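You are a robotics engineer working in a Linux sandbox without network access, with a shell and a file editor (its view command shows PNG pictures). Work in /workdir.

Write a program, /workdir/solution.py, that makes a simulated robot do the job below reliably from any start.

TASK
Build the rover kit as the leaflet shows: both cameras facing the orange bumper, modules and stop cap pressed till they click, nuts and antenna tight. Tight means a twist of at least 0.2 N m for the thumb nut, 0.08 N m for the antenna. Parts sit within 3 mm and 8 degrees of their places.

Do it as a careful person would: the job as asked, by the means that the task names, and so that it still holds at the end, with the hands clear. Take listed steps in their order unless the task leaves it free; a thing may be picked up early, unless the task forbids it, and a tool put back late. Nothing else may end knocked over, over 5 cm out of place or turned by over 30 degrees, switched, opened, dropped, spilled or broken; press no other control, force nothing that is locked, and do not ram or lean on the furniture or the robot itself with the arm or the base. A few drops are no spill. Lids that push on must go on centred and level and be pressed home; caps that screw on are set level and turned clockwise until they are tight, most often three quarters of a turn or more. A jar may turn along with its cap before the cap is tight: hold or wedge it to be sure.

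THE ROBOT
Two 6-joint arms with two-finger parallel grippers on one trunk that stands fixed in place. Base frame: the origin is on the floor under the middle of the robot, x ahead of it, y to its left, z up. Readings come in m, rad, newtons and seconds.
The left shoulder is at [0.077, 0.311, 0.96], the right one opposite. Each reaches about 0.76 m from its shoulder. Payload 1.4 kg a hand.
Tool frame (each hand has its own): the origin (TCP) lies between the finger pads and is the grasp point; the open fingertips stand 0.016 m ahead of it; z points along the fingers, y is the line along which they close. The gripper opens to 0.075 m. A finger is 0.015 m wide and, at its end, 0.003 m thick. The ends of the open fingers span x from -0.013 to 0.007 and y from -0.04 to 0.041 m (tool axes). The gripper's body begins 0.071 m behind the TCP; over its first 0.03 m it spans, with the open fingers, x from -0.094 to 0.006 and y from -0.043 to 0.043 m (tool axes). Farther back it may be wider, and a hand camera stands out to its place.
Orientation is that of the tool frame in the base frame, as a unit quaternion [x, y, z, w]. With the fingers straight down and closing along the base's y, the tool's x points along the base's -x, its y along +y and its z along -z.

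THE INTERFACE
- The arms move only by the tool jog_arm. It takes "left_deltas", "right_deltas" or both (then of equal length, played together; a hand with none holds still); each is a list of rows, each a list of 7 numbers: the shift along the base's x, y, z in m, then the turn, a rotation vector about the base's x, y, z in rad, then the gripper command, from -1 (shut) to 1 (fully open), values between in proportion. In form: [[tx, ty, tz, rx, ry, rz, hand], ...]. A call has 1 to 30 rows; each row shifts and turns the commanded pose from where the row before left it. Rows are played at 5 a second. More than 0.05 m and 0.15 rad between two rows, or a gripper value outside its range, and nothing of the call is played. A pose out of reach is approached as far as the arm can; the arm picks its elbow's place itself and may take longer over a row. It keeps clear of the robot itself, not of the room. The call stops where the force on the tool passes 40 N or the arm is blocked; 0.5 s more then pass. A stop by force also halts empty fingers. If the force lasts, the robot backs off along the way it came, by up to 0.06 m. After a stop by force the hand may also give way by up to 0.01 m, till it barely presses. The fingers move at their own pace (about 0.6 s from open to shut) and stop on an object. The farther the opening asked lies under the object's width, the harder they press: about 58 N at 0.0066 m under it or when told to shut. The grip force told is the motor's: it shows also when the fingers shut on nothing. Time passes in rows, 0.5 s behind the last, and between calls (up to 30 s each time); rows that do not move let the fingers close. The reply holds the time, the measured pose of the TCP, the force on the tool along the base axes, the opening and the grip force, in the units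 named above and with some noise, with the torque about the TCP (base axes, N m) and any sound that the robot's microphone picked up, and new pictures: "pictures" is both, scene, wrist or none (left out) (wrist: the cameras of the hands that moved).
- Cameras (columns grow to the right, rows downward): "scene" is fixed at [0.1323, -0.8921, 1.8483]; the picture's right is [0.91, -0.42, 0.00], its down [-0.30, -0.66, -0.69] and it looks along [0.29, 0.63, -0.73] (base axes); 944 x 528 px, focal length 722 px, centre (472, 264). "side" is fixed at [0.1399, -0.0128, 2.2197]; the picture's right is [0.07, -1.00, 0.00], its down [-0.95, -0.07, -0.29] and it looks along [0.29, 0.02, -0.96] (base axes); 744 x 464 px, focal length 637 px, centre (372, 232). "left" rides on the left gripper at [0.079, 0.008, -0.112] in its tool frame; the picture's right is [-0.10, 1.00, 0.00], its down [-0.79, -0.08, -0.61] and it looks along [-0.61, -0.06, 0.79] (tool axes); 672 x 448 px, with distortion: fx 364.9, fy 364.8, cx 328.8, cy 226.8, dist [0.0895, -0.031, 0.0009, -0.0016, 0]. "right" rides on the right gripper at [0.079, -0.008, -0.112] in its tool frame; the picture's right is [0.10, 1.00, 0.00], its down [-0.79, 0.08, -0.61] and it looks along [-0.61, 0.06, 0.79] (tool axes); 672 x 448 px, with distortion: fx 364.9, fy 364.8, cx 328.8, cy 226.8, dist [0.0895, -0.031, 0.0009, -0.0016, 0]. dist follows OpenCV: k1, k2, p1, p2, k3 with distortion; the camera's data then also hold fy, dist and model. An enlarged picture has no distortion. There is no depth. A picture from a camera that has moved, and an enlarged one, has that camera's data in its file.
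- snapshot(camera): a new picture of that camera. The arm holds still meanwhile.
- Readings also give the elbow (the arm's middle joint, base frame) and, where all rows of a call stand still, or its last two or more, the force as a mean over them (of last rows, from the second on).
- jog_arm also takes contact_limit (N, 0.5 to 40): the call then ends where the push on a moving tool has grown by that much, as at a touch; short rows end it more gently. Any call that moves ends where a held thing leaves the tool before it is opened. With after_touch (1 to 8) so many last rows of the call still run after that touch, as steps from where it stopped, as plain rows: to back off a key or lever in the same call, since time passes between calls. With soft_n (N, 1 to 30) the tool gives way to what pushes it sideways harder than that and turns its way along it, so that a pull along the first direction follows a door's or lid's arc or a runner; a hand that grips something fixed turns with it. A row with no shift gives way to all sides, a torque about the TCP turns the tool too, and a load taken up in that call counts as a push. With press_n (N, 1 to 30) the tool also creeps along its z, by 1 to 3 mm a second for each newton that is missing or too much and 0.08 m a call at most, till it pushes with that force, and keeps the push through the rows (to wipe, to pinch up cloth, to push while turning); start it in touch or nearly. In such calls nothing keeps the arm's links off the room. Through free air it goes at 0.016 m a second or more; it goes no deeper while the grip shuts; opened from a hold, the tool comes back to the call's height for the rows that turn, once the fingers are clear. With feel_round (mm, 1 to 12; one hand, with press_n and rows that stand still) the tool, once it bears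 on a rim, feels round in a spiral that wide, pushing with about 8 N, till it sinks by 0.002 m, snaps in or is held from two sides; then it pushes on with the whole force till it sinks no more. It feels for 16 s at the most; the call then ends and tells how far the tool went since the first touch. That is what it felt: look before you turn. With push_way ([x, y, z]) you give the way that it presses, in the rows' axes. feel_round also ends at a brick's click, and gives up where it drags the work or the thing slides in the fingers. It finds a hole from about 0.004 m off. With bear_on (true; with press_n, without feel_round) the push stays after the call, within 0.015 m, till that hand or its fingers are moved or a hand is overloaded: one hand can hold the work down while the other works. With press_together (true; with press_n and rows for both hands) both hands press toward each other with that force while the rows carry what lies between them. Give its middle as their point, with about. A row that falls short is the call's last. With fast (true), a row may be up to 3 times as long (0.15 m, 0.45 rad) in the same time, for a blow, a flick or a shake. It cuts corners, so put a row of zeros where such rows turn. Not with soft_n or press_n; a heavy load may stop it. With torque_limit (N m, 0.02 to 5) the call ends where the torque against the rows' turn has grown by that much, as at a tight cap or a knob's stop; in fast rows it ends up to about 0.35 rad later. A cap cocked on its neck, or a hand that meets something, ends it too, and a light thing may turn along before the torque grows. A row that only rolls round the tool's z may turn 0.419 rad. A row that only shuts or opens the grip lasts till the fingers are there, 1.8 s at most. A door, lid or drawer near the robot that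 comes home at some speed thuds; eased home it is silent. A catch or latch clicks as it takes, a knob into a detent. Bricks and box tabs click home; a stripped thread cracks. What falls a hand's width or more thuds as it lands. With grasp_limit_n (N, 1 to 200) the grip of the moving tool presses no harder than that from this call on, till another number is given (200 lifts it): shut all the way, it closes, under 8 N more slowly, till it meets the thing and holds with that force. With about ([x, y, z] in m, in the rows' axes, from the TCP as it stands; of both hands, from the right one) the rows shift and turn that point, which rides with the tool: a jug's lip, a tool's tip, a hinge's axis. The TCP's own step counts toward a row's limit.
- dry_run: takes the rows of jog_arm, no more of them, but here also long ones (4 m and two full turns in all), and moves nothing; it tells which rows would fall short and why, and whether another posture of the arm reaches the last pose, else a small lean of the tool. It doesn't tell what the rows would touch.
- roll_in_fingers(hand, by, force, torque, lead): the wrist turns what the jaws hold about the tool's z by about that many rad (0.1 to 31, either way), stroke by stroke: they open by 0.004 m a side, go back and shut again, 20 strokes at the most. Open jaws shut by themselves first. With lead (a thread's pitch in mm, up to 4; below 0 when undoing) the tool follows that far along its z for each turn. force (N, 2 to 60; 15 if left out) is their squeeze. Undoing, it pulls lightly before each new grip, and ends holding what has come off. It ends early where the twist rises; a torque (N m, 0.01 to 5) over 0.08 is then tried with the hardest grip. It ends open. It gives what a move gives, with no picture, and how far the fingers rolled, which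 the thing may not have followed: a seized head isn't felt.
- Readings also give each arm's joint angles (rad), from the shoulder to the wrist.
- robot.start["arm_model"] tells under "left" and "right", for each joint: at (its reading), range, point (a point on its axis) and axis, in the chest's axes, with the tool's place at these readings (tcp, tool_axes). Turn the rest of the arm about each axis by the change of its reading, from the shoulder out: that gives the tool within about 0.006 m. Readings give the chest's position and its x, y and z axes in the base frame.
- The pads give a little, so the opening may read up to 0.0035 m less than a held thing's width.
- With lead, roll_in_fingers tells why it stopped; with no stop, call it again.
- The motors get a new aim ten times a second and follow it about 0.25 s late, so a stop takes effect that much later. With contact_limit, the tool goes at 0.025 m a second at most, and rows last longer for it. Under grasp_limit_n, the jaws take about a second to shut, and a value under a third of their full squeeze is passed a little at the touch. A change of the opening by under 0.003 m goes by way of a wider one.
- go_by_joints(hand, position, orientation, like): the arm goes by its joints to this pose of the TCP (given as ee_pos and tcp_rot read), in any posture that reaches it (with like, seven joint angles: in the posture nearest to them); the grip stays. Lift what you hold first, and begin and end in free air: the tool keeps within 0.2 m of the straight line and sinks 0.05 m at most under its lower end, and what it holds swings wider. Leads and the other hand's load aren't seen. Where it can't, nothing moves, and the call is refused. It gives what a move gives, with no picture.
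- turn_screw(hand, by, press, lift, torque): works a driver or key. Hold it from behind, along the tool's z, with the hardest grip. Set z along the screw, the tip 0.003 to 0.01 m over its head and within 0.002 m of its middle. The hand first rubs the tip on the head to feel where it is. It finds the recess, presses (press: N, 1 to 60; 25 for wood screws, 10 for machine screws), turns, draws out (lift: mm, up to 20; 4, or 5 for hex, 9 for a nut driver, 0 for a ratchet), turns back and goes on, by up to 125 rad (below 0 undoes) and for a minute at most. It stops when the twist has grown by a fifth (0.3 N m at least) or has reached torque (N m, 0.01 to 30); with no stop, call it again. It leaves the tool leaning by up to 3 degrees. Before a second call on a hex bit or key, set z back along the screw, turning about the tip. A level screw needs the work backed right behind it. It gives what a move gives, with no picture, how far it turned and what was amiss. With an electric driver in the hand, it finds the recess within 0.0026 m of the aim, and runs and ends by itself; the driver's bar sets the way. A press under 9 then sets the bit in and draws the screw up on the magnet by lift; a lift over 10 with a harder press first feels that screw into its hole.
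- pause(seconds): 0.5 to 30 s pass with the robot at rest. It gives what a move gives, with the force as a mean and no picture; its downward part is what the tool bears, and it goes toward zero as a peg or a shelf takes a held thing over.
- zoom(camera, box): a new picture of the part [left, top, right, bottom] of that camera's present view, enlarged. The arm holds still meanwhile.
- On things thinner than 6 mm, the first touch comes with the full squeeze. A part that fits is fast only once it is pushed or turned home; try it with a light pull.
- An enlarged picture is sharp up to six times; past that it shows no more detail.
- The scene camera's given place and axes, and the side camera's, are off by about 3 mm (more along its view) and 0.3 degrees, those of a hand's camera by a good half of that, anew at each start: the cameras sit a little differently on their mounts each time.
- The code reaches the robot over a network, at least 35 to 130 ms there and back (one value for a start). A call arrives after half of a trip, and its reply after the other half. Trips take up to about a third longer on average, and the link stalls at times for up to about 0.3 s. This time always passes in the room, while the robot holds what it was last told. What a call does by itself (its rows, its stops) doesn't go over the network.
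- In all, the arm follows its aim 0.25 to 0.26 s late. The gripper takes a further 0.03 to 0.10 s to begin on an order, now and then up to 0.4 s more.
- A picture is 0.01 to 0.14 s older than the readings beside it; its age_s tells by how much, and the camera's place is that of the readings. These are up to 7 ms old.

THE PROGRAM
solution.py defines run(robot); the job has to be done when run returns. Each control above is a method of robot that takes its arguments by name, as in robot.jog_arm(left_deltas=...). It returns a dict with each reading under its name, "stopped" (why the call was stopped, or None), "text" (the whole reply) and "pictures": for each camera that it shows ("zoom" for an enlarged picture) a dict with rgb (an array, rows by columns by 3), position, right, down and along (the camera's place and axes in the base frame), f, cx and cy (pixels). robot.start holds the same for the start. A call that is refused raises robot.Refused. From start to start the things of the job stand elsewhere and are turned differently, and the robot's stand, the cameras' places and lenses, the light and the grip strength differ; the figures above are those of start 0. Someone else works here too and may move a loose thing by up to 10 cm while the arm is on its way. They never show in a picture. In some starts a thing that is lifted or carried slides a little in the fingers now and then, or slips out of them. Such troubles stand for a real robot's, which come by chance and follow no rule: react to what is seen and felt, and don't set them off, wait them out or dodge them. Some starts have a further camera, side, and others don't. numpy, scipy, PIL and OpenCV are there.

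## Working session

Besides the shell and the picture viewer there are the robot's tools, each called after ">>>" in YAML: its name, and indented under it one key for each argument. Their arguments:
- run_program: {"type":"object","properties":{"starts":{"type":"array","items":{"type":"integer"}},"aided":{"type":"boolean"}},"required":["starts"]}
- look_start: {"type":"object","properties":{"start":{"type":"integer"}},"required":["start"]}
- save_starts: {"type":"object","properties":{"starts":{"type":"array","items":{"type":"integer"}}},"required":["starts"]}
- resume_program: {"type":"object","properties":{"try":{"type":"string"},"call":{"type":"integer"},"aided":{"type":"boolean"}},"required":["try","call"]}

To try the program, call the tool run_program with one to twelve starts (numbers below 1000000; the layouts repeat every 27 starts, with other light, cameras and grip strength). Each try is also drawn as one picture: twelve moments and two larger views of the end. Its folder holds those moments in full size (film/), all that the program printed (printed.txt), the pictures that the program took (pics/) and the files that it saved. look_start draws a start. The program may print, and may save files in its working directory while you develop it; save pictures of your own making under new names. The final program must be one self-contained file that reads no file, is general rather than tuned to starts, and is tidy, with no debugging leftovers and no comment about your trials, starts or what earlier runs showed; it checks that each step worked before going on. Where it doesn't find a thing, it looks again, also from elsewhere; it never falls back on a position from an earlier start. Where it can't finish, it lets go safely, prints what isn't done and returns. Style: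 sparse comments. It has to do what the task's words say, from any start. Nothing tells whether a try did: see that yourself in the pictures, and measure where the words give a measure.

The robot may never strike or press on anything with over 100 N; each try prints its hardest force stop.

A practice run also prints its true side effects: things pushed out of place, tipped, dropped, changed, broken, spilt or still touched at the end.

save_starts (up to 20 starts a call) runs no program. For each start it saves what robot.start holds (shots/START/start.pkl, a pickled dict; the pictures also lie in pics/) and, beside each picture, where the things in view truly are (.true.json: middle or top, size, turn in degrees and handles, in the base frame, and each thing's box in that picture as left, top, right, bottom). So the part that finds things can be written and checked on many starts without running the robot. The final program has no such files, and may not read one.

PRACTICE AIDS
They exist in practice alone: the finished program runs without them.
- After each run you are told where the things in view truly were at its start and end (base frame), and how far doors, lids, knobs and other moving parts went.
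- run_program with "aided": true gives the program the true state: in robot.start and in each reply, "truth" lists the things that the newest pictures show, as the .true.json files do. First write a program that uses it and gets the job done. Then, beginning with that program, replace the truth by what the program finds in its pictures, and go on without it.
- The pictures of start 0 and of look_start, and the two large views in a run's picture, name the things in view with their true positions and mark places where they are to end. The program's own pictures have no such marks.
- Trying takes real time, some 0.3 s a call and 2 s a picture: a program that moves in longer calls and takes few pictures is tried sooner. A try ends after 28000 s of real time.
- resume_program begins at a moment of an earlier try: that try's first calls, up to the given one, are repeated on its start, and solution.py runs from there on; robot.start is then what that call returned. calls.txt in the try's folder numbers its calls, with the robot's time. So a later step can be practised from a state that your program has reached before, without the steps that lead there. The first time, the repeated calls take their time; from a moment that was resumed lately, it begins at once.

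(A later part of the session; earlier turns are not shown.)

```bash
cd /workdir; for s in 0 1 2 3 4 5 6 7 8 9 10 11; do echo "=== $s"; grep -E '> (TOPPLE|TUMBLE|INSPECT|RIGHTED)|FAILED|CRASH|>>' runs/033_start$s/printed.txt | cut -c1-170; done
```

```text
=== 0
33/32 > TOPPLE stereo camera -1
33/32 > TUMBLE 0.72 right w 24 pick z [0.31, 0.72, -0.62] put z [0.71, 0.51, -0.49] y [0.66, -0.22, 0.72] at [ 470.  -263.1  804.9] lean 0 -> 95 0.5s
69/90 > INSPECT stereo camera True at 484 -254 752 head 167 lean 90
69/90 > TUMBLE 0.67 right w 25 pick z [0.68, -0.16, -0.72] put z [-0.07, -0.87, -0.49] y [-0.53, 0.45, -0.72] at [ 478.6 -406.7  804.8] lean 90 -> 44 0.6s
87/119 > INSPECT stereo camera True at 487 -420 753 head 140 lean 1
87/119 > RIGHTED stereo camera
87/119 > TOPPLE driver -1
87/119 > TUMBLE 0.88 left w 49 pick z [0.75, 0.24, -0.62] put z [-0.12, -0.23, -0.97] y [-0.88, 0.47, 0.0] at [460.  381.2 770.9] lean 0 -> 67 0.3s
116/160 > INSPECT driver False at 467 403 753 head -25 lean 0
116/160 FAILED the driver is not where it was
=== 1
33/33 > TOPPLE stereo camera 1
33/33 > TUMBLE 0.73 right w 24 pick z [0.08, 0.78, -0.62] put z [-0.04, -0.87, -0.49] y [-0.54, 0.43, -0.72] at [ 480.2 -390.3  805. ] lean 0 -> 95 1.0s
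65/84 > INSPECT stereo camera True at 486 -408 752 head 140 lean 91
65/84 > TUMBLE 0.73 right w 26 pick z [0.61, -0.5, -0.62] put z [0.74, 0.46, -0.49] y [0.64, -0.27, 0.72] at [ 509.7 -289.5  805.7] lean 91 -> 44 0.5s
87/121 > INSPECT stereo camera True at 531 -282 753 head 164 lean 0
87/121 > RIGHTED stereo camera
87/121 > TOPPLE battery 1
87/121 > TUMBLE 0.84 left w 68 pick z [0.0, 0.0, -1.0] put z [0.87, 0.04, -0.5] y [-0.05, 1.0, -0.0] at [472.2 318.9 771.1] lean 0 -> 60 0.3s
113/159 > INSPECT battery False at 476 324 753 head -90 lean 0
113/159 FAILED the battery is not where it was
=== 2
38/36 > TOPPLE stereo camera 1
38/36 > TUMBLE 0.50 right w 24 pick z [0.05, -0.5, -0.87] put z [0.14, 0.86, -0.49] y [0.62, 0.31, 0.72] at [ 513.8 -289.6  804.9] lean 0 -> 80 0.6s
69/87 > INSPECT stereo camera True at 520 -293 752 head 13 lean 90
69/87 > TUMBLE 0.69 right w 26 pick z [0.83, 0.19, -0.53] put z [0.35, -0.8, -0.49] y [-0.68, 0.15, -0.72] at [ 557.  -394.4  805.3] lean 90 -> 44 0.6s
85/116 > INSPECT stereo camera True at 567 -415 753 head -20 lean 0
85/116 > RIGHTED stereo camera
85/116 > TOPPLE battery -1
85/116 > TUMBLE 0.88 left w 68 pick z [0.78, -0.08, -0.62] put z [-0.14, -0.22, -0.97] y [-0.84, 0.54, 0.0] at [467.5 347.6 772. ] lean 0 -> 67 0.5s
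119/159 > INSPECT battery True at 469 352 760 head -30 lean 90
131/173 > INSPECT battery True at 470 352 759 head -33 lean 89
131/173 > TUMBLE 0.92 left w 68 pick z [-0.15, -0.23, -0.96] put z [0.83, 0.19, -0.53] y [-0.22, 0.98, -0.0] at [465.8 390.9 766.4] lean 89 -> 15 0.2s
151/200 > INSPECT battery True at 470 394 753 head -84 lean 1
151/200 > RIGHTED battery
=== 3
44/44 > TOPPLE stereo camera -1
44/44 > TUMBLE 0.65 right w 24 pick z [-0.06, 0.69, -0.72] put z [0.25, 0.83, -0.49] y [0.66, 0.23, 0.72] at [ 475.1 -163.5  804.3] lean 0 -> 89 0.8s
76/104 > INSPECT stereo camera True at 478 -155 752 head -158 lean 91
76/104 > TUMBLE 0.69 right w 26 pick z [0.79, 0.31, -0.53] put z [0.37, -0.79, -0.49] y [-0.68, 0.13, -0.72] at [ 556.5 -382.2  805.4] lean 91 -> 44 0.3s
92/133 > INSPECT stereo camera True at 565 -404 753 head 158 lean 0
92/133 > RIGHTED stereo camera
92/133 > TOPPLE battery -1
92/133 > TUMBLE 0.92 left w 68 pick z [0.82, -0.2, -0.53] put z [-0.16, -0.22, -0.96] y [-0.8, 0.6, -0.0] at [468.8 322.1 771.3] lean 0 -> 74 0.4s
133/191 > INSPECT battery True at 470 323 759 head -35 lean 89
137/199 > INSPECT battery True at 471 323 759 head -35 lean 89
137/199 > TUMBLE 0.92 left w 68 pick z [-0.16, -0.23, -0.96] put z [0.85, 0.05, -0.53] y [-0.06, 1.0, 0.0] at [465.8 323.9 766.2] lean 89 -> 15 0.3s
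157/228 > INSPECT battery True at 476 325 752 head -82 lean 0
157/228 > RIGHTED battery
=== 4
38/39 > TOPPLE stereo camera -1
38/39 > TUMBLE 0.70 right w 24 pick z [0.1, -0.49, -0.87] put z [0.32, -0.81, -0.49] y [-0.67, 0.17, -0.72] at [ 473.9 -403.1  804.7] lean 0 -> 80 0.8s
70/94 > INSPECT stereo camera True at 486 -404 752 head 2 lean 91
70/94 > TUMBLE 0.70 right w 26 pick z [0.85, 0.03, -0.53] put z [0.34, 0.8, -0.49] y [0.68, 0.16, 0.72] at [ 477.  -217.5  805.4] lean 91 -> 44 0.6s
86/123 > INSPECT stereo camera True at 494 -190 753 head 19 lean 1
86/123 > RIGHTED stereo camera
86/123 > TOPPLE nut 1
86/123 > TUMBLE 0.76 right w 25 pick z [0.61, -0.59, -0.53] put z [-0.25, -0.32, -0.91] y [-0.79, 0.61, 0.0] at [ 448.8 -278.7  780.4] lean 0 -> 82 1.2s
110/163 > INSPECT nut True at 454 -289 753 head -30 lean 90
110/163 > TOPPLE nut 1
110/163 > TUMBLE 0.73 right w 25 pick z [0.25, 0.43, -0.87] put z [-0.28, -0.01, -0.96] y [-0.04, 1.0, -0.0] at [ 438.6 -284.1  765.1] lean 90 -> 136 0.3s
118/178    >> jog_arm [] stopped in row 8 (right hand): the held thing left the tool; the commanded pose is now the measured one
119/179 FAILED the nut slipped out
=== 5
38/38 > TOPPLE stereo camera -1
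38/38 > TUMBLE 0.72 right w 24 pick z [0.15, 0.77, -0.62] put z [0.15, 0.86, -0.49] y [0.62, 0.3, 0.72] at [ 478.1 -304.7  804.9] lean 0 -> 95 0.7s
71/89 > INSPECT stereo camera True at 475 -275 752 head -146 lean 90
71/89 > TUMBLE 0.73 right w 25 pick z [0.65, 0.44, -0.62] put z [0.77, -0.41, -0.49] y [-0.62, -0.3, -0.72] at [ 469.3 -285.5  805.3] lean 90 -> 44 0.6s
89/119 > INSPECT stereo camera True at 479 -290 753 head -158 lean 0
89/119 > RIGHTED stereo camera
89/119 > TOPPLE battery 1
89/119 > TUMBLE 0.84 left w 68 pick z [0.0, 0.0, -1.0] put z [0.87, 0.01, -0.5] y [-0.02, 1.0, 0.0] at [472.2 306.5 771.1] lean 0 -> 60 0.5s
101/136 FAILED the battery was missed by the fingers
=== 6
33/32 > TOPPLE stereo camera 1
33/32 > TUMBLE 0.67 right w 24 pick z [-0.0, 0.69, -0.72] put z [0.35, -0.8, -0.49] y [-0.68, 0.15, -0.72] at [ 553.8 -401.8  804.5] lean 0 -> 89 0.6s
60/78 > INSPECT stereo camera False at 559 -409 753 head 170 lean 0
60/78 FAILED the stereo camera is not where it was
60/78 > TOPPLE driver -1
60/78 > TUMBLE 0.88 left w 49 pick z [0.79, 0.06, -0.62] put z [-0.16, -0.2, -0.97] y [-0.78, 0.62, -0.0] at [459.2 306.9 770.9] lean 0 -> 67 0.3s
104/130 > INSPECT driver False at 362 371 753 head -90 lean 0
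104/130 FAILED the driver is not where it was
=== 7
45/39 > TOPPLE stereo camera 1
45/39 > TUMBLE 0.73 right w 24 pick z [0.21, 0.76, -0.62] put z [0.41, -0.77, -0.49] y [-0.69, 0.09, -0.72] at [ 474.1 -343.3  805. ] lean 0 -> 95 0.6s
79/92 > INSPECT stereo camera True at 491 -355 752 head 167 lean 91
79/92 > TUMBLE 0.71 right w 26 pick z [0.83, -0.18, -0.53] put z [0.73, 0.47, -0.49] y [0.65, -0.25, 0.72] at [ 469.3 -285.4  805.5] lean 91 -> 44 0.7s
95/121 > INSPECT stereo camera True at 495 -276 753 head 164 lean 1
95/121 > RIGHTED stereo camera
95/121 > TOPPLE nut -1
95/121 > TUMBLE 0.55 left w 25 pick z [0.39, -0.75, -0.53] put z [-0.27, -0.3, -0.91] y [-0.74, 0.67, -0.0] at [449.2 290.6 780.4] lean 0 -> 82 1.5s
120/169 > INSPECT nut True at 452 275 753 head 151 lean 90
120/169 > TUMBLE 0.25 left w 25 pick z [0.24, 0.44, -0.87] put z [0.5, -0.02, -0.87] y [0.04, 1.0, 0.0] at [439.9 286.  762.3] lean 90 -> 90 0.2s
136/192 > INSPECT nut True at 447 284 753 head 88 lean 90
136/192 > TUMBLE 0.28 left w 25 pick z [-0.14, 0.0, -0.99] put z [0.79, -0.03, -0.62] y [0.04, 1.0, -0.0] at [442.1 285.9 759.7] lean 90 -> 30 0.1s
152/213 > INSPECT nut True at 446 286 748 head 88 lean 0
152/213 > RIGHTED nut
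=== 8
44/39 > TOPPLE stereo camera -1
44/39 > TUMBLE 0.70 right w 24 pick z [-0.12, 0.48, -0.87] put z [0.78, 0.39, -0.49] y [0.61, -0.33, 0.72] at [ 474.3 -320.1  804.7] lean 0 -> 80 0.6s
76/93 > INSPECT stereo camera True at 483 -326 752 head 135 lean 90
76/93 > TUMBLE 0.67 right w 25 pick z [0.5, -0.49, -0.72] put z [0.4, -0.77, -0.49] y [-0.69, 0.1, -0.72] at [ 474.2 -354.2  804.8] lean 90 -> 44 0.6s
95/124 > INSPECT stereo camera True at 485 -361 753 head 173 lean 0
95/124 > RIGHTED stereo camera
95/124 > TOPPLE nut -1
95/124 > TUMBLE 0.50 right w 25 pick z [0.55, -0.65, -0.53] put z [-0.25, -0.32, -0.91] y [-0.8, 0.61, -0.0] at [ 448.8 -276.6  780.5] lean 0 -> 82 1.5s
117/159 > INSPECT nut True at 448 -286 753 head 151 lean 90
117/159 > TUMBLE 0.84 right w 25 pick z [-0.07, -0.12, -0.99] put z [0.79, 0.04, -0.62] y [-0.05, 1.0, 0.0] at [ 442.1 -281.8  759.7] lean 90 -> 30 0.1s
134/184 > INSPECT nut True at 444 -281 748 head 93 lean 0
134/184 > RIGHTED nut
=== 9
34/33 > TOPPLE stereo camera 1
34/33 > TUMBLE 0.72 right w 24 pick z [-0.07, 0.49, -0.87] put z [0.83, -0.27, -0.49] y [-0.56, -0.41, -0.72] at [ 474.2 -217.   804.9] lean 0 -> 80 0.7s
72/90 > INSPECT stereo camera True at 479 -209 752 head -129 lean 90
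72/90 > TUMBLE 0.74 right w 25 pick z [0.5, 0.61, -0.62] put z [0.75, 0.44, -0.49] y [0.63, -0.29, 0.72] at [ 469.5 -302.9  805.5] lean 90 -> 44 0.3s
75/97 FAILED the stereo camera is not where it was
75/97 > TOPPLE nut 1
75/97 > TUMBLE 0.95 right w 25 pick z [0.77, -0.36, -0.53] put z [-0.26, -0.32, -0.91] y [-0.77, 0.63, 0.0] at [ 449.  -289.8  780.4] lean 0 -> 82 0.7s
91/124 > INSPECT nut True at 461 -281 748 head -39 lean 180
91/124 > TOPPLE nut 1
91/124 > TUMBLE 0.25 right w 25 pick z [-0.0, -0.0, -1.0] put z [0.0, 0.0, -1.0] y [-0.01, 1.0, 0.0] at [ 444.9 -294.8  760.5] lean 180 -> 180 0.5s
114/157 > INSPECT nut True at 442 -296 748 head 60 lean 180
114/157 > TUMBLE 0.96 right w 25 pick z [0.61, -0.59, -0.53] put z [-0.26, -0.32, -0.91] y [-0.77, 0.63, -0.0] at [ 448.9 -289.9  764.3] lean 180 -> 98 0.9s
138/195 > INSPECT nut True at 444 -295 753 head 141 lean 90
138/195 > TUMBLE 0.96 right w 25 pick z [0.54, 0.66, -0.53] put z [-0.27, 0.31, -0.91] y [0.76, 0.65, -0.0] at [ 446.8 -297.   761.5] lean 90 -> 8 0.2s
158/227 > INSPECT nut True at 443 -294 749 head 26 lean 0
158/227 > RIGHTED nut
=== 10
41/42 > TOPPLE stereo camera -1
41/42 > TUMBLE 0.72 left w 24 pick z [0.38, -0.69, -0.62] put z [0.65, -0.58, -0.49] y [-0.68, -0.15, -0.72] at [511.  409.4 804.9] lean 0 -> 95 0.7s
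75/101 > INSPECT stereo camera True at 523 395 752 head 7 lean 91
75/101 > TUMBLE 0.62 left w 26 pick z [0.5, 0.06, -0.87] put z [0.28, 0.83, -0.49] y [0.66, 0.2, 0.72] at [514.4 439.3 805.2] lean 91 -> 44 0.6s
95/136 > INSPECT stereo camera True at 529 440 753 head -0 lean 1
95/136 > RIGHTED stereo camera
95/136 > TOPPLE driver 1
95/136 > TUMBLE 0.84 left w 49 pick z [0.0, -0.0, -1.0] put z [0.65, -0.57, -0.5] y [0.66, 0.75, -0.0] at [463.3 359.1 771.1] lean 0 -> 60 0.5s
129/178 > INSPECT driver False at 353 382 753 head -179 lean 0
129/178 FAILED the driver is not where it was
=== 11
35/34 > TOPPLE stereo camera -1
35/34 > TUMBLE 0.72 right w 24 pick z [-0.05, 0.79, -0.62] put z [0.66, 0.57, -0.49] y [0.67, -0.16, 0.72] at [ 470.8 -226.   804.9] lean 0 -> 95 0.5s
71/93 > INSPECT stereo camera True at 483 -217 752 head 173 lean 90
71/93 > TUMBLE 0.72 left w 25 pick z [0.84, -0.1, -0.53] put z [0.58, -0.65, -0.49] y [-0.69, -0.07, -0.72] at [472.7 356.2 805.2] lean 90 -> 44 0.4s
97/146 > INSPECT stereo camera True at 497 333 753 head 177 lean 0
97/146 > RIGHTED stereo camera
97/146 > TOPPLE nut 1
97/146 > TUMBLE 0.89 right w 25 pick z [0.82, 0.23, -0.53] put z [-0.26, 0.31, -0.91] y [0.76, 0.65, 0.0] at [ 449.1 -301.6  780.5] lean 0 -> 82 1.1s
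120/181 > INSPECT nut True at 458 -311 748 head -140 lean 180
120/181 > TUMBLE 0.94 right w 25 pick z [0.68, -0.5, -0.53] put z [-0.26, -0.31, -0.91] y [-0.77, 0.64, -0.0] at [ 449.  -291.9  764.3] lean 180 -> 98 0.8s
144/217 > INSPECT nut True at 449 -295 753 head -39 lean 90
144/217 > TUMBLE 0.96 right w 25 pick z [0.53, 0.66, -0.53] put z [-0.26, -0.31, -0.91] y [-0.77, 0.64, 0.0] at [ 446.8 -294.5  761.5] lean 90 -> 8 0.2s
160/244 > INSPECT nut True at 446 -295 749 head -26 lean 0
160/244 > RIGHTED nut
```

```bash
cd /workdir; cat src/g_find.py
```

```text
# ---------------------------------------------------------------- finding and following the parts

RACK = (('short spacer', -160), ('short spacer', -115), ('short spacer', -70), ('long spacer', -25), ('long spacer', 20),
        ('long spacer', 65), ('antenna', 110), ('mast', 161.5))
LOOSE = ('base', 'plywood deck', 'top deck', 'rack', 'computer', 'battery', 'driver', 'stereo camera', 'lidar', 'stop cap',
         'nut', 'nut', 'nut')
TURNS = {'stereo camera': (180,), 'driver': (45, -45, 90), **dict.fromkeys(LOOSE[:3], (15, -15, 30, -30, 45, -45, 90, -90, 180))}
TWO_WAYS = ('driver', 'battery', 'computer')
ROOFS = (('base', 48.3), ('plywood deck', 4.7), ('top deck', 4.7))
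LEANS = ((0, 0), (20, 0), (-20, 0), (40, 0), (-40, 0), (0, 15), (0, -15), (0, 30), (0, -30))
DIM, SEEN, GOOD = 0.45, 0.58, 0.64
# The grey deck hardly stands out against its own shadow, so less of its outline has to show.
FAINT = {'top deck': 1.22}
# The plywood deck tips about its two front spacers when the stereo camera is pushed on.
HINGE = np.array([0, -31, 0]) * MM


def laid(part, T, turns):
    """Poses of a part on the same spot as T, each after a turn about the vertical and one about its own axes (degrees)."""
    middle, floor = apply(T, part.model.middle), apply(T, part.model.corners)[:, 2].min()
    heading = np.arctan2(T[1, 0], T[0, 0])
    poses = [pose(middle, turn((heading + yaw * DEG) * UP) @ turn(np.radians([*lean, 0]))) @ pose(-part.model.middle) for yaw, lean in turns]
    return [shifted(A, (floor - apply(A, part.model.corners)[:, 2].min()) * UP) for A in poses]


def postures(name):
    """The ways in which a part may come to rest on a level surface."""
    if name in ROUND:
        return [(yaw, (90, 0)) for yaw in range(0, 360, 30)] + [(0, (0, 0))] + [(0, (180, 0))] * (name in LOOSE)
    return [(yaw, (roll, 0)) for yaw in ((0,) if name in TWO_WAYS else (0, 180)) for roll in (0, 90, -90, 180) if name in PRINTS]


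class Finder(Planner):
    def track(self, cameras, part, point, size, sigma, axes=None):
        return self.match([self.picture(name, point, size) for name in cameras], part, sigma, axes)

    def loose_deck(self, part):
        """The mounted plywood deck, if work on this part may tip it."""
        deck = self.named('plywood deck')
        return deck if part.name in (deck.name, 'stereo camera') and deck.parent is self.named('base') else None

    def leaps(self, part):
        """Sudden shifts to reckon with, as frames and their new places: the deck tips, a held part slides."""
        deck, leaps = self.loose_deck(part), []
        if deck:
            level = pose(np.array(SEATS[deck.name][1][0]) * MM)
            leaps += [(deck, swung(level, apply(level, HINGE), (a * DEG, 0, 0))) for a in (0, 3.5, 7)]
        if self.holder(part):
            leaps += [(part, shifted(part.local, 0.008 * np.array([np.cos(a), 0, np.sin(a)]))) for a in np.arange(6) * np.pi / 3]
        return leaps

    def match(self, views, part, sigma, axes=None):
        """Fits a part that may have shifted by sigma, or by more; gives the share of its outline found."""
        start, deck = self.belief.save(), self.loose_deck(part)
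        best = -1, 0, 0, start
        trials = [(1, None), (3, None), *((2, leap) for leap in self.leaps(part)), (8, None), (1, None)]
        for i, (wider, leap) in enumerate(trials):
            self.belief.restore(best[3] if i == len(trials) - 1 else start)
            if leap:
                leap[0].local = leap[1]
            self.belief.loosen(part, wider * sigma, axes=axes)
            self.belief.loosen(self.named('base'), (wider - 1) * spread(0.4, 0, 0, 0.3))
            if deck:
                self.belief.loosen(deck, np.r_[0, 0, 0, 0.6 * wider * DEG, 0, 0], axes=deck.T @ pose(HINGE))
            for hand in self.hands:
                self.belief.loosen(hand.tool, (wider - 1) * spread(0.5, 0.5, 0.1, 0.1))
            edges = fit(self.belief, views, self.parts, self.scene())
            share, whole = support(edges, part)[0], support(edges)[0]
            twins = [b for b in self.parts if b.name == part.name and np.linalg.norm(gap(b.T, part.T)[:2]) < 0.012]
            if (share + whole) / 2 > best[0] + 0.04 and len(twins) == 1:
                best = (share + whole) / 2, min(share, whole + 0.25), whole, self.belief.save()
            if best[1] > 0.68 and best[2] > (0.7 if deck else GOOD):
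                break
        share = best[1] * FAINT.get(part.name, 1)
        self.belief.restore(best[3] if share > DIM else start)
        return share

    def size_of(self, part):
        return float(np.clip(2 * part.model.radius + 0.03, 0.09, 0.3))

    def sight(self, hands, part, side, up=0, lean=0):
        """Measures where a part lies."""
        sigma = spread(side, up, lean, 0 if part.name in ROUND else side)
        return self.track([h.side for h in hands], part, apply(part.T, part.model.middle), self.size_of(part), sigma, pose(part.T[:3, 3]))

    def watch(self, hands, part, slide=0.5):
        """Measures how a held part lies in the fingers; gives whether it was seen."""
        sigma = slide * np.array([MM, 0.3 * MM, MM, 0.5 * DEG, 2 * DEG, 0.5 * DEG])
        point = apply(part.T, part.model.middle * (1, 1, 0.5))
        share = self.track([h.side for h in hands], part, point, self.size_of(part), sigma, self.holder(part).T)
        return share > DIM or slide < 3 and self.watch(hands, part, 3)

    def stand_aside(self):
        for hand in self.hands:
            if np.linalg.norm(gap(hand.T, self.aside(hand))[:3]) > 0.02:
                self.approach(hand, self.aside(hand))

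    def overlook(self, hand, point, swing, distance=0.34, elevations=(55, 45, 35)):
        for elevation in np.radians(elevations):
            for far in (distance, distance + 0.08):
                V = self.viewpoint(hand, point, far, self.bearing(hand, point) - hand.sign * swing * DEG, elevation)
                if hand.joints(V)[1] > 0.15 and self.room(hand, V) > 0.018:
                    self.approach(hand, V)
                    return True
        return False

    def approach(self, hand, goal, width=None, later=()):
        """Travels to a pose; the other arm gives way if it is near that pose, the later ones or the way there."""
        other = self.other(hand)
        if min(self.apart(hand, T) for T in (goal, *later)) > 0.04:
            with suppress(NoWay):
                return self.travel(hand, goal, width)
        rest = self.rest(other, (hand.T, goal, *later))
        try:
            self.travel(other, rest)
        except NoWay:
            self.travel(hand, self.rest(hand, [other.T]))
            self.travel(other, rest)
        self.travel(hand, goal, width)

    def confirm(self, part, camera, views, near, reach, deck=None):
        """Tries the places on the bench or on a deck that look like the part; keeps the one where its outline fits best."""
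        group = [b for b in self.parts if part in b.chain()]
        others = [b for b in self.parts if b not in group and b.name not in ('bars', 'unknown')]
        start, level = self.belief.save(), deck.T[2, 3] + 5 * MM if deck else BENCH

        def trial(view, T, side, yaw):
            self.belief.restore(start)
            part.parent = deck
            part.put(T @ flat(0, 0, 0, np.pi * (part.name in TWO_WAYS and yaw_of(T) > 0)))
            self.belief.loosen(part, spread(side, 0.1, 0.05, 0 if part.name in ROUND else yaw), keep=0)
            edges = fit(self.belief, [view], group, self.scene())
            share, count = support(edges)
            marks = np.concatenate([e.support() for e in edges]).mean() if count > 25 and clearance([part], others) > -0.002 else -1
            return min(share, marks + 0.1), part.T, self.belief.save()

        def better(old, new, margin):
            return new if new[0] > old[0] + margin else old

        best = 0, None, None
        for T in candidates(views, part.name, [b for b in self.scene() if b not in group], level, self.middle - 0.48):
            self.belief.restore(start)
            point = apply(T, part.model.middle)
            if near is not None and np.linalg.norm((point - near)[:2]) > reach:
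                continue
            if any(b.model.distance(apply(inv(b.T), point[None]), 0.01) < 0.003 for b in others + [self.beyond()] * (near is None)):
                continue
            view = self.picture(camera, point, 2 * part.model.radius + 0.05)
            found = trial(view, T, 6, 2 if part.name == 'rack' else 8)
            for a in TURNS.get(part.name, ()):
                if 0.2 < found[0] < (0.76 if part.name == 'driver' else GOOD):
                    found = better(found, trial(view, T @ flat(0, 0, 0, a * DEG), 6, 8), 0.06 if a == 180 else 0.02)
            for a in (6, -6) * (part.name == 'base'):
                found = better(found, trial(view, found[1] @ flat(0, 0, 0, a * DEG), 2, 1.5), 0.02)
            best = better(best, found, 0)
            if best[0] * FAINT.get(part.name, 1) > GOOD:
                break
        seen = best[0] * FAINT.get(part.name, 1) > SEEN
        self.belief.restore(best[2] if seen else start)
        return seen

    def tiles(self):
        return [self.picture('scene', np.array([0.6, y, BENCH]), 0.6) for y in (-0.36, 0.36, 0.0)]

    def find(self, part, near=None, reach=0.16):
        """Looks for a part, first with the scene camera, then from the hands."""
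        if near is not None and self.confirm(part, 'scene', [self.picture('scene', near, 0.45)], near, reach):
            return
        spots = [near] * 3 if near is not None else []
        spots += [np.array([x, self.middle + y, BENCH])
                  for x, y in ((0.5, -0.32), (0.5, 0.3), (0.65, -0.38), (0.65, 0.33), (0.55, -0.15), (0.55, 0.1))]
        for i, spot in enumerate(spots):
            hand = self.left if spot[1] > 0 else self.right
            if self.overlook(hand, spot, (0, 35, -25)[i % 3]):
                views = [self.picture(hand.side, spot, 1.0)]
                if self.confirm(part, hand.side, views, near if spot is near else None, reach):
                    return
            if i == 0 and near is not None and part.name != 'base' and self.askew(part, near):
                return
        self.stand_aside()
        if not self.confirm(part, 'scene', self.tiles(), None, 0):
            raise Failed(f'the {part.name} is not to be seen')

    def review(self, camera='scene', views=None):
        """Finds again whatever is no longer where it stood on the bench."""
        views = views or self.tiles()
        for part in [b for b in self.parts if b.name in LOOSE and b.parent is None]:
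            start, point = self.belief.save(), apply(part.T, part.model.middle)
            self.belief.loosen(part, spread(1, 0, 0, 0.5))
            share, count = support(fit(self.belief, views, [b for b in self.parts if part in b.chain()], self.scene()))
            self.belief.restore(start)
            if count > 40 and share < DIM:
                if part.name != 'base' or self.track([camera], part, point, 0.3, spread(2, 0, 0, 1.5)) < SEEN:
                    self.confirm(part, camera, views, point, 0.16)

    def spot(self, part, places, hand=None):
        """Looks for a part at these places (parent, pose on it), with the scene camera or from a hand."""
        for parent, local in places:
            point = apply(local if parent is None else parent.T @ local, part.model.middle)
            if hand is None or self.overlook(hand, point, 15, 0.26):
                start, free = self.belief.save(), float(parent is not None)
                part.parent, part.local = parent, local
                self.belief.loosen(part, spread(0.5, 0.3, 0.2, 0.3), keep=0)
                view = self.picture(hand.side if hand else 'scene', point, self.size_of(part))
                share = self.match([view], part, spread(1.5, free, free, 0 if part.name in ROUND else 1.5))
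                if share > SEEN and paint(view, part, self.scene()) > 0.25:
                    return True
                self.belief.restore(start)
        return False

    def inspect(self, part, poses, slack=0.05):
        """Tries these poses in views from several sides and keeps the best, or else the first; gives whether it fits."""
        point, scores, share = apply(poses[0], part.model.middle), 0.03 * np.eye(len(poses))[0], 0
        hand = self.left if point[1] > 0 else self.right

        def trial(T):
            self.belief.restore(start)
            part.parent, part.local = None, T
            spins = part.name in ROUND and abs(T[2, 2]) > 0.99
            self.belief.loosen(part, spread(5, 4 * slack, 7 * slack, 0 if spins else 10), keep=0, axes=pose(point))
            share = support(fit(self.belief, views, [part], self.scene(), 2400))[0]
            share *= min(paint(view, part, self.scene()) for view in views) > 0.25
            return share + 0.03 * sum(prints(view, part, self.scene()) for view in views), share, part.T, self.belief.save()

        for swing in (0, 35, -30):
            if self.overlook(hand, point, swing, 0.22, (38, 30, 46, 55)):
                views = [self.picture(camera, point, 2 * part.model.radius + 0.05) for camera in ('scene', hand.side)]
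                start = self.belief.save()
                gains, shares, poses, beliefs = zip(*map(trial, poses))
                scores = scores + gains
                best = int(np.argmax(scores))
                share = shares[best]
                self.belief.restore(beliefs[best] if share > SEEN else start)
                if share < DIM or all(s < scores[best] - 0.08 or np.abs(gap(T, poses[best])).max() < 0.1 for s, T in zip(scores, poses)):
                    break
        if part.name in TWO_WAYS and part.T[1, 0] > 0:
            self.belief.loosen(part, spread(1.5, 1, 1, 1.5), keep=0)
            part.local = part.local @ flat(0, 0, 0, np.pi)
        return share > SEEN

    def askew(self, part, near):
        """Looks for a part that has toppled, leans against something or lies on the rover."""
        base, wide = self.named('base'), self.picture('scene', near, 0.45)
        roof = max(b.T[2, 3] + z * MM for b in self.parts for name, z in ROOFS if b.name == name and base in b.chain())
        places = [T for level in (BENCH, roof) for T in candidates([wide], part.name, [b for b in self.scene() if b is not part], level, -1, 3)
                  if np.linalg.norm((T[:3, 3] - near)[:2]) < 0.25 and (level == BENCH or np.linalg.norm(gap(T, base.T)[:2]) < 0.1)]
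        return any(self.inspect(part, laid(part, T, [(0, lean) for lean in LEANS] + postures(part.name)), 1) for T in places)

    def recover(self, part, places):
        """Finds a lost part: where it was last thought to be, at these places, or wherever it has got to."""
        self.fallen = part
        self.stand_aside()
        self.review()
        point, deck = apply(part.T, part.model.middle), self.named('top deck')
        if part.parent is None:
            places = [(None, flat(*part.T[:2, 3], BENCH + LOOKS[part.name][6] * MM, yaw_of(part.T))), *places]
        else:
            places = [(part.parent, part.local), *places]
        for hand in (None, self.left if point[1] > 0 else self.right):
            if self.spot(part, places, hand):
                return
            if deck.parent and part.name in ROUND and (hand is None or self.overlook(hand, deck.T[:3, 3], 15, 0.26)):
                camera = hand.side if hand else 'scene'
                if self.confirm(part, camera, [self.picture(camera, deck.T[:3, 3], 0.3)], deck.T[:3, 3], 0.1, deck):
                    return
        self.find(part, point * (1, 1, 0) + BENCH * UP)

    def add(self, name, local=None, parent=None):
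        part = Body(name, self.models[name], local, parent)
        self.parts.append(part)
        self.belief.loosen(part, spread(0.7, 0.1, 0.1, 0 if name in ROUND else 1))
        return part

    def recognize(self, hand, point):
        """Fits what the hand's camera sees to the known parts, which tells how the arm's readings are off."""
        views, start = [self.picture(hand.side, point, 1.0)], self.belief.save()
        best = SEEN, start
        for scale in (0, 2, 3):
            self.belief.restore(start)
            if scale:
                hand.mistrust(scale)
            share = support(fit(self.belief, views, self.parts, self.scene(), 1500 + 2000 * scale))[0]
            if share > best[0] + 0.02 * (best[1] is not start):
                best = share, self.belief.save()
            if best[0] > 0.7:
                break
        self.belief.restore(best[1])
        return best[1] is not start

    def calibrate(self, hand):
        point = np.array([0.56, self.middle - 0.045 + 0.28 * hand.sign, BENCH])
        if not any(self.overlook(hand, point, swing) and self.recognize(hand, point) for swing in (0, 20, -15)):
            raise Failed('the parts are not to be made out from the hand')
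        self.review(hand.side, [self.picture(hand.side, point, 1.0)])
        point = apply(self.named('base').T, 0.05 * UP)
        any(self.overlook(hand, point, swing) and self.recognize(hand, point) for swing in (40, 10, 25))

    def survey(self):
        self.models, self.parts = kit_models(), [UNKNOWN]
        self.stand_aside()
        self.parts, views, missing = [], self.tiles(), []
        for name in LOOSE:
            part = self.add(name, flat(2, 0, 0))
            for small, x in RACK if name == 'rack' else []:
                self.add(small, flat(x * MM, 0, 8 * MM), part)
            if not self.confirm(part, 'scene', views, None, 0):
                missing.append(part)
            self.middle = self.named('base').T[1, 3]
        self.parts += [UNKNOWN] * any(b.name in ('base', 'rack') for b in missing)
        for hand in self.hands:
            self.calibrate(hand)
        for part in missing:
            self.find(part)
            self.middle = self.named('base').T[1, 3]
        self.parts = [b for b in self.parts if b is not UNKNOWN]
        for name in ('plywood deck', 'top deck'):
            self.add('bars', shifted(self.named(name).T, -0.016 * UP))
```

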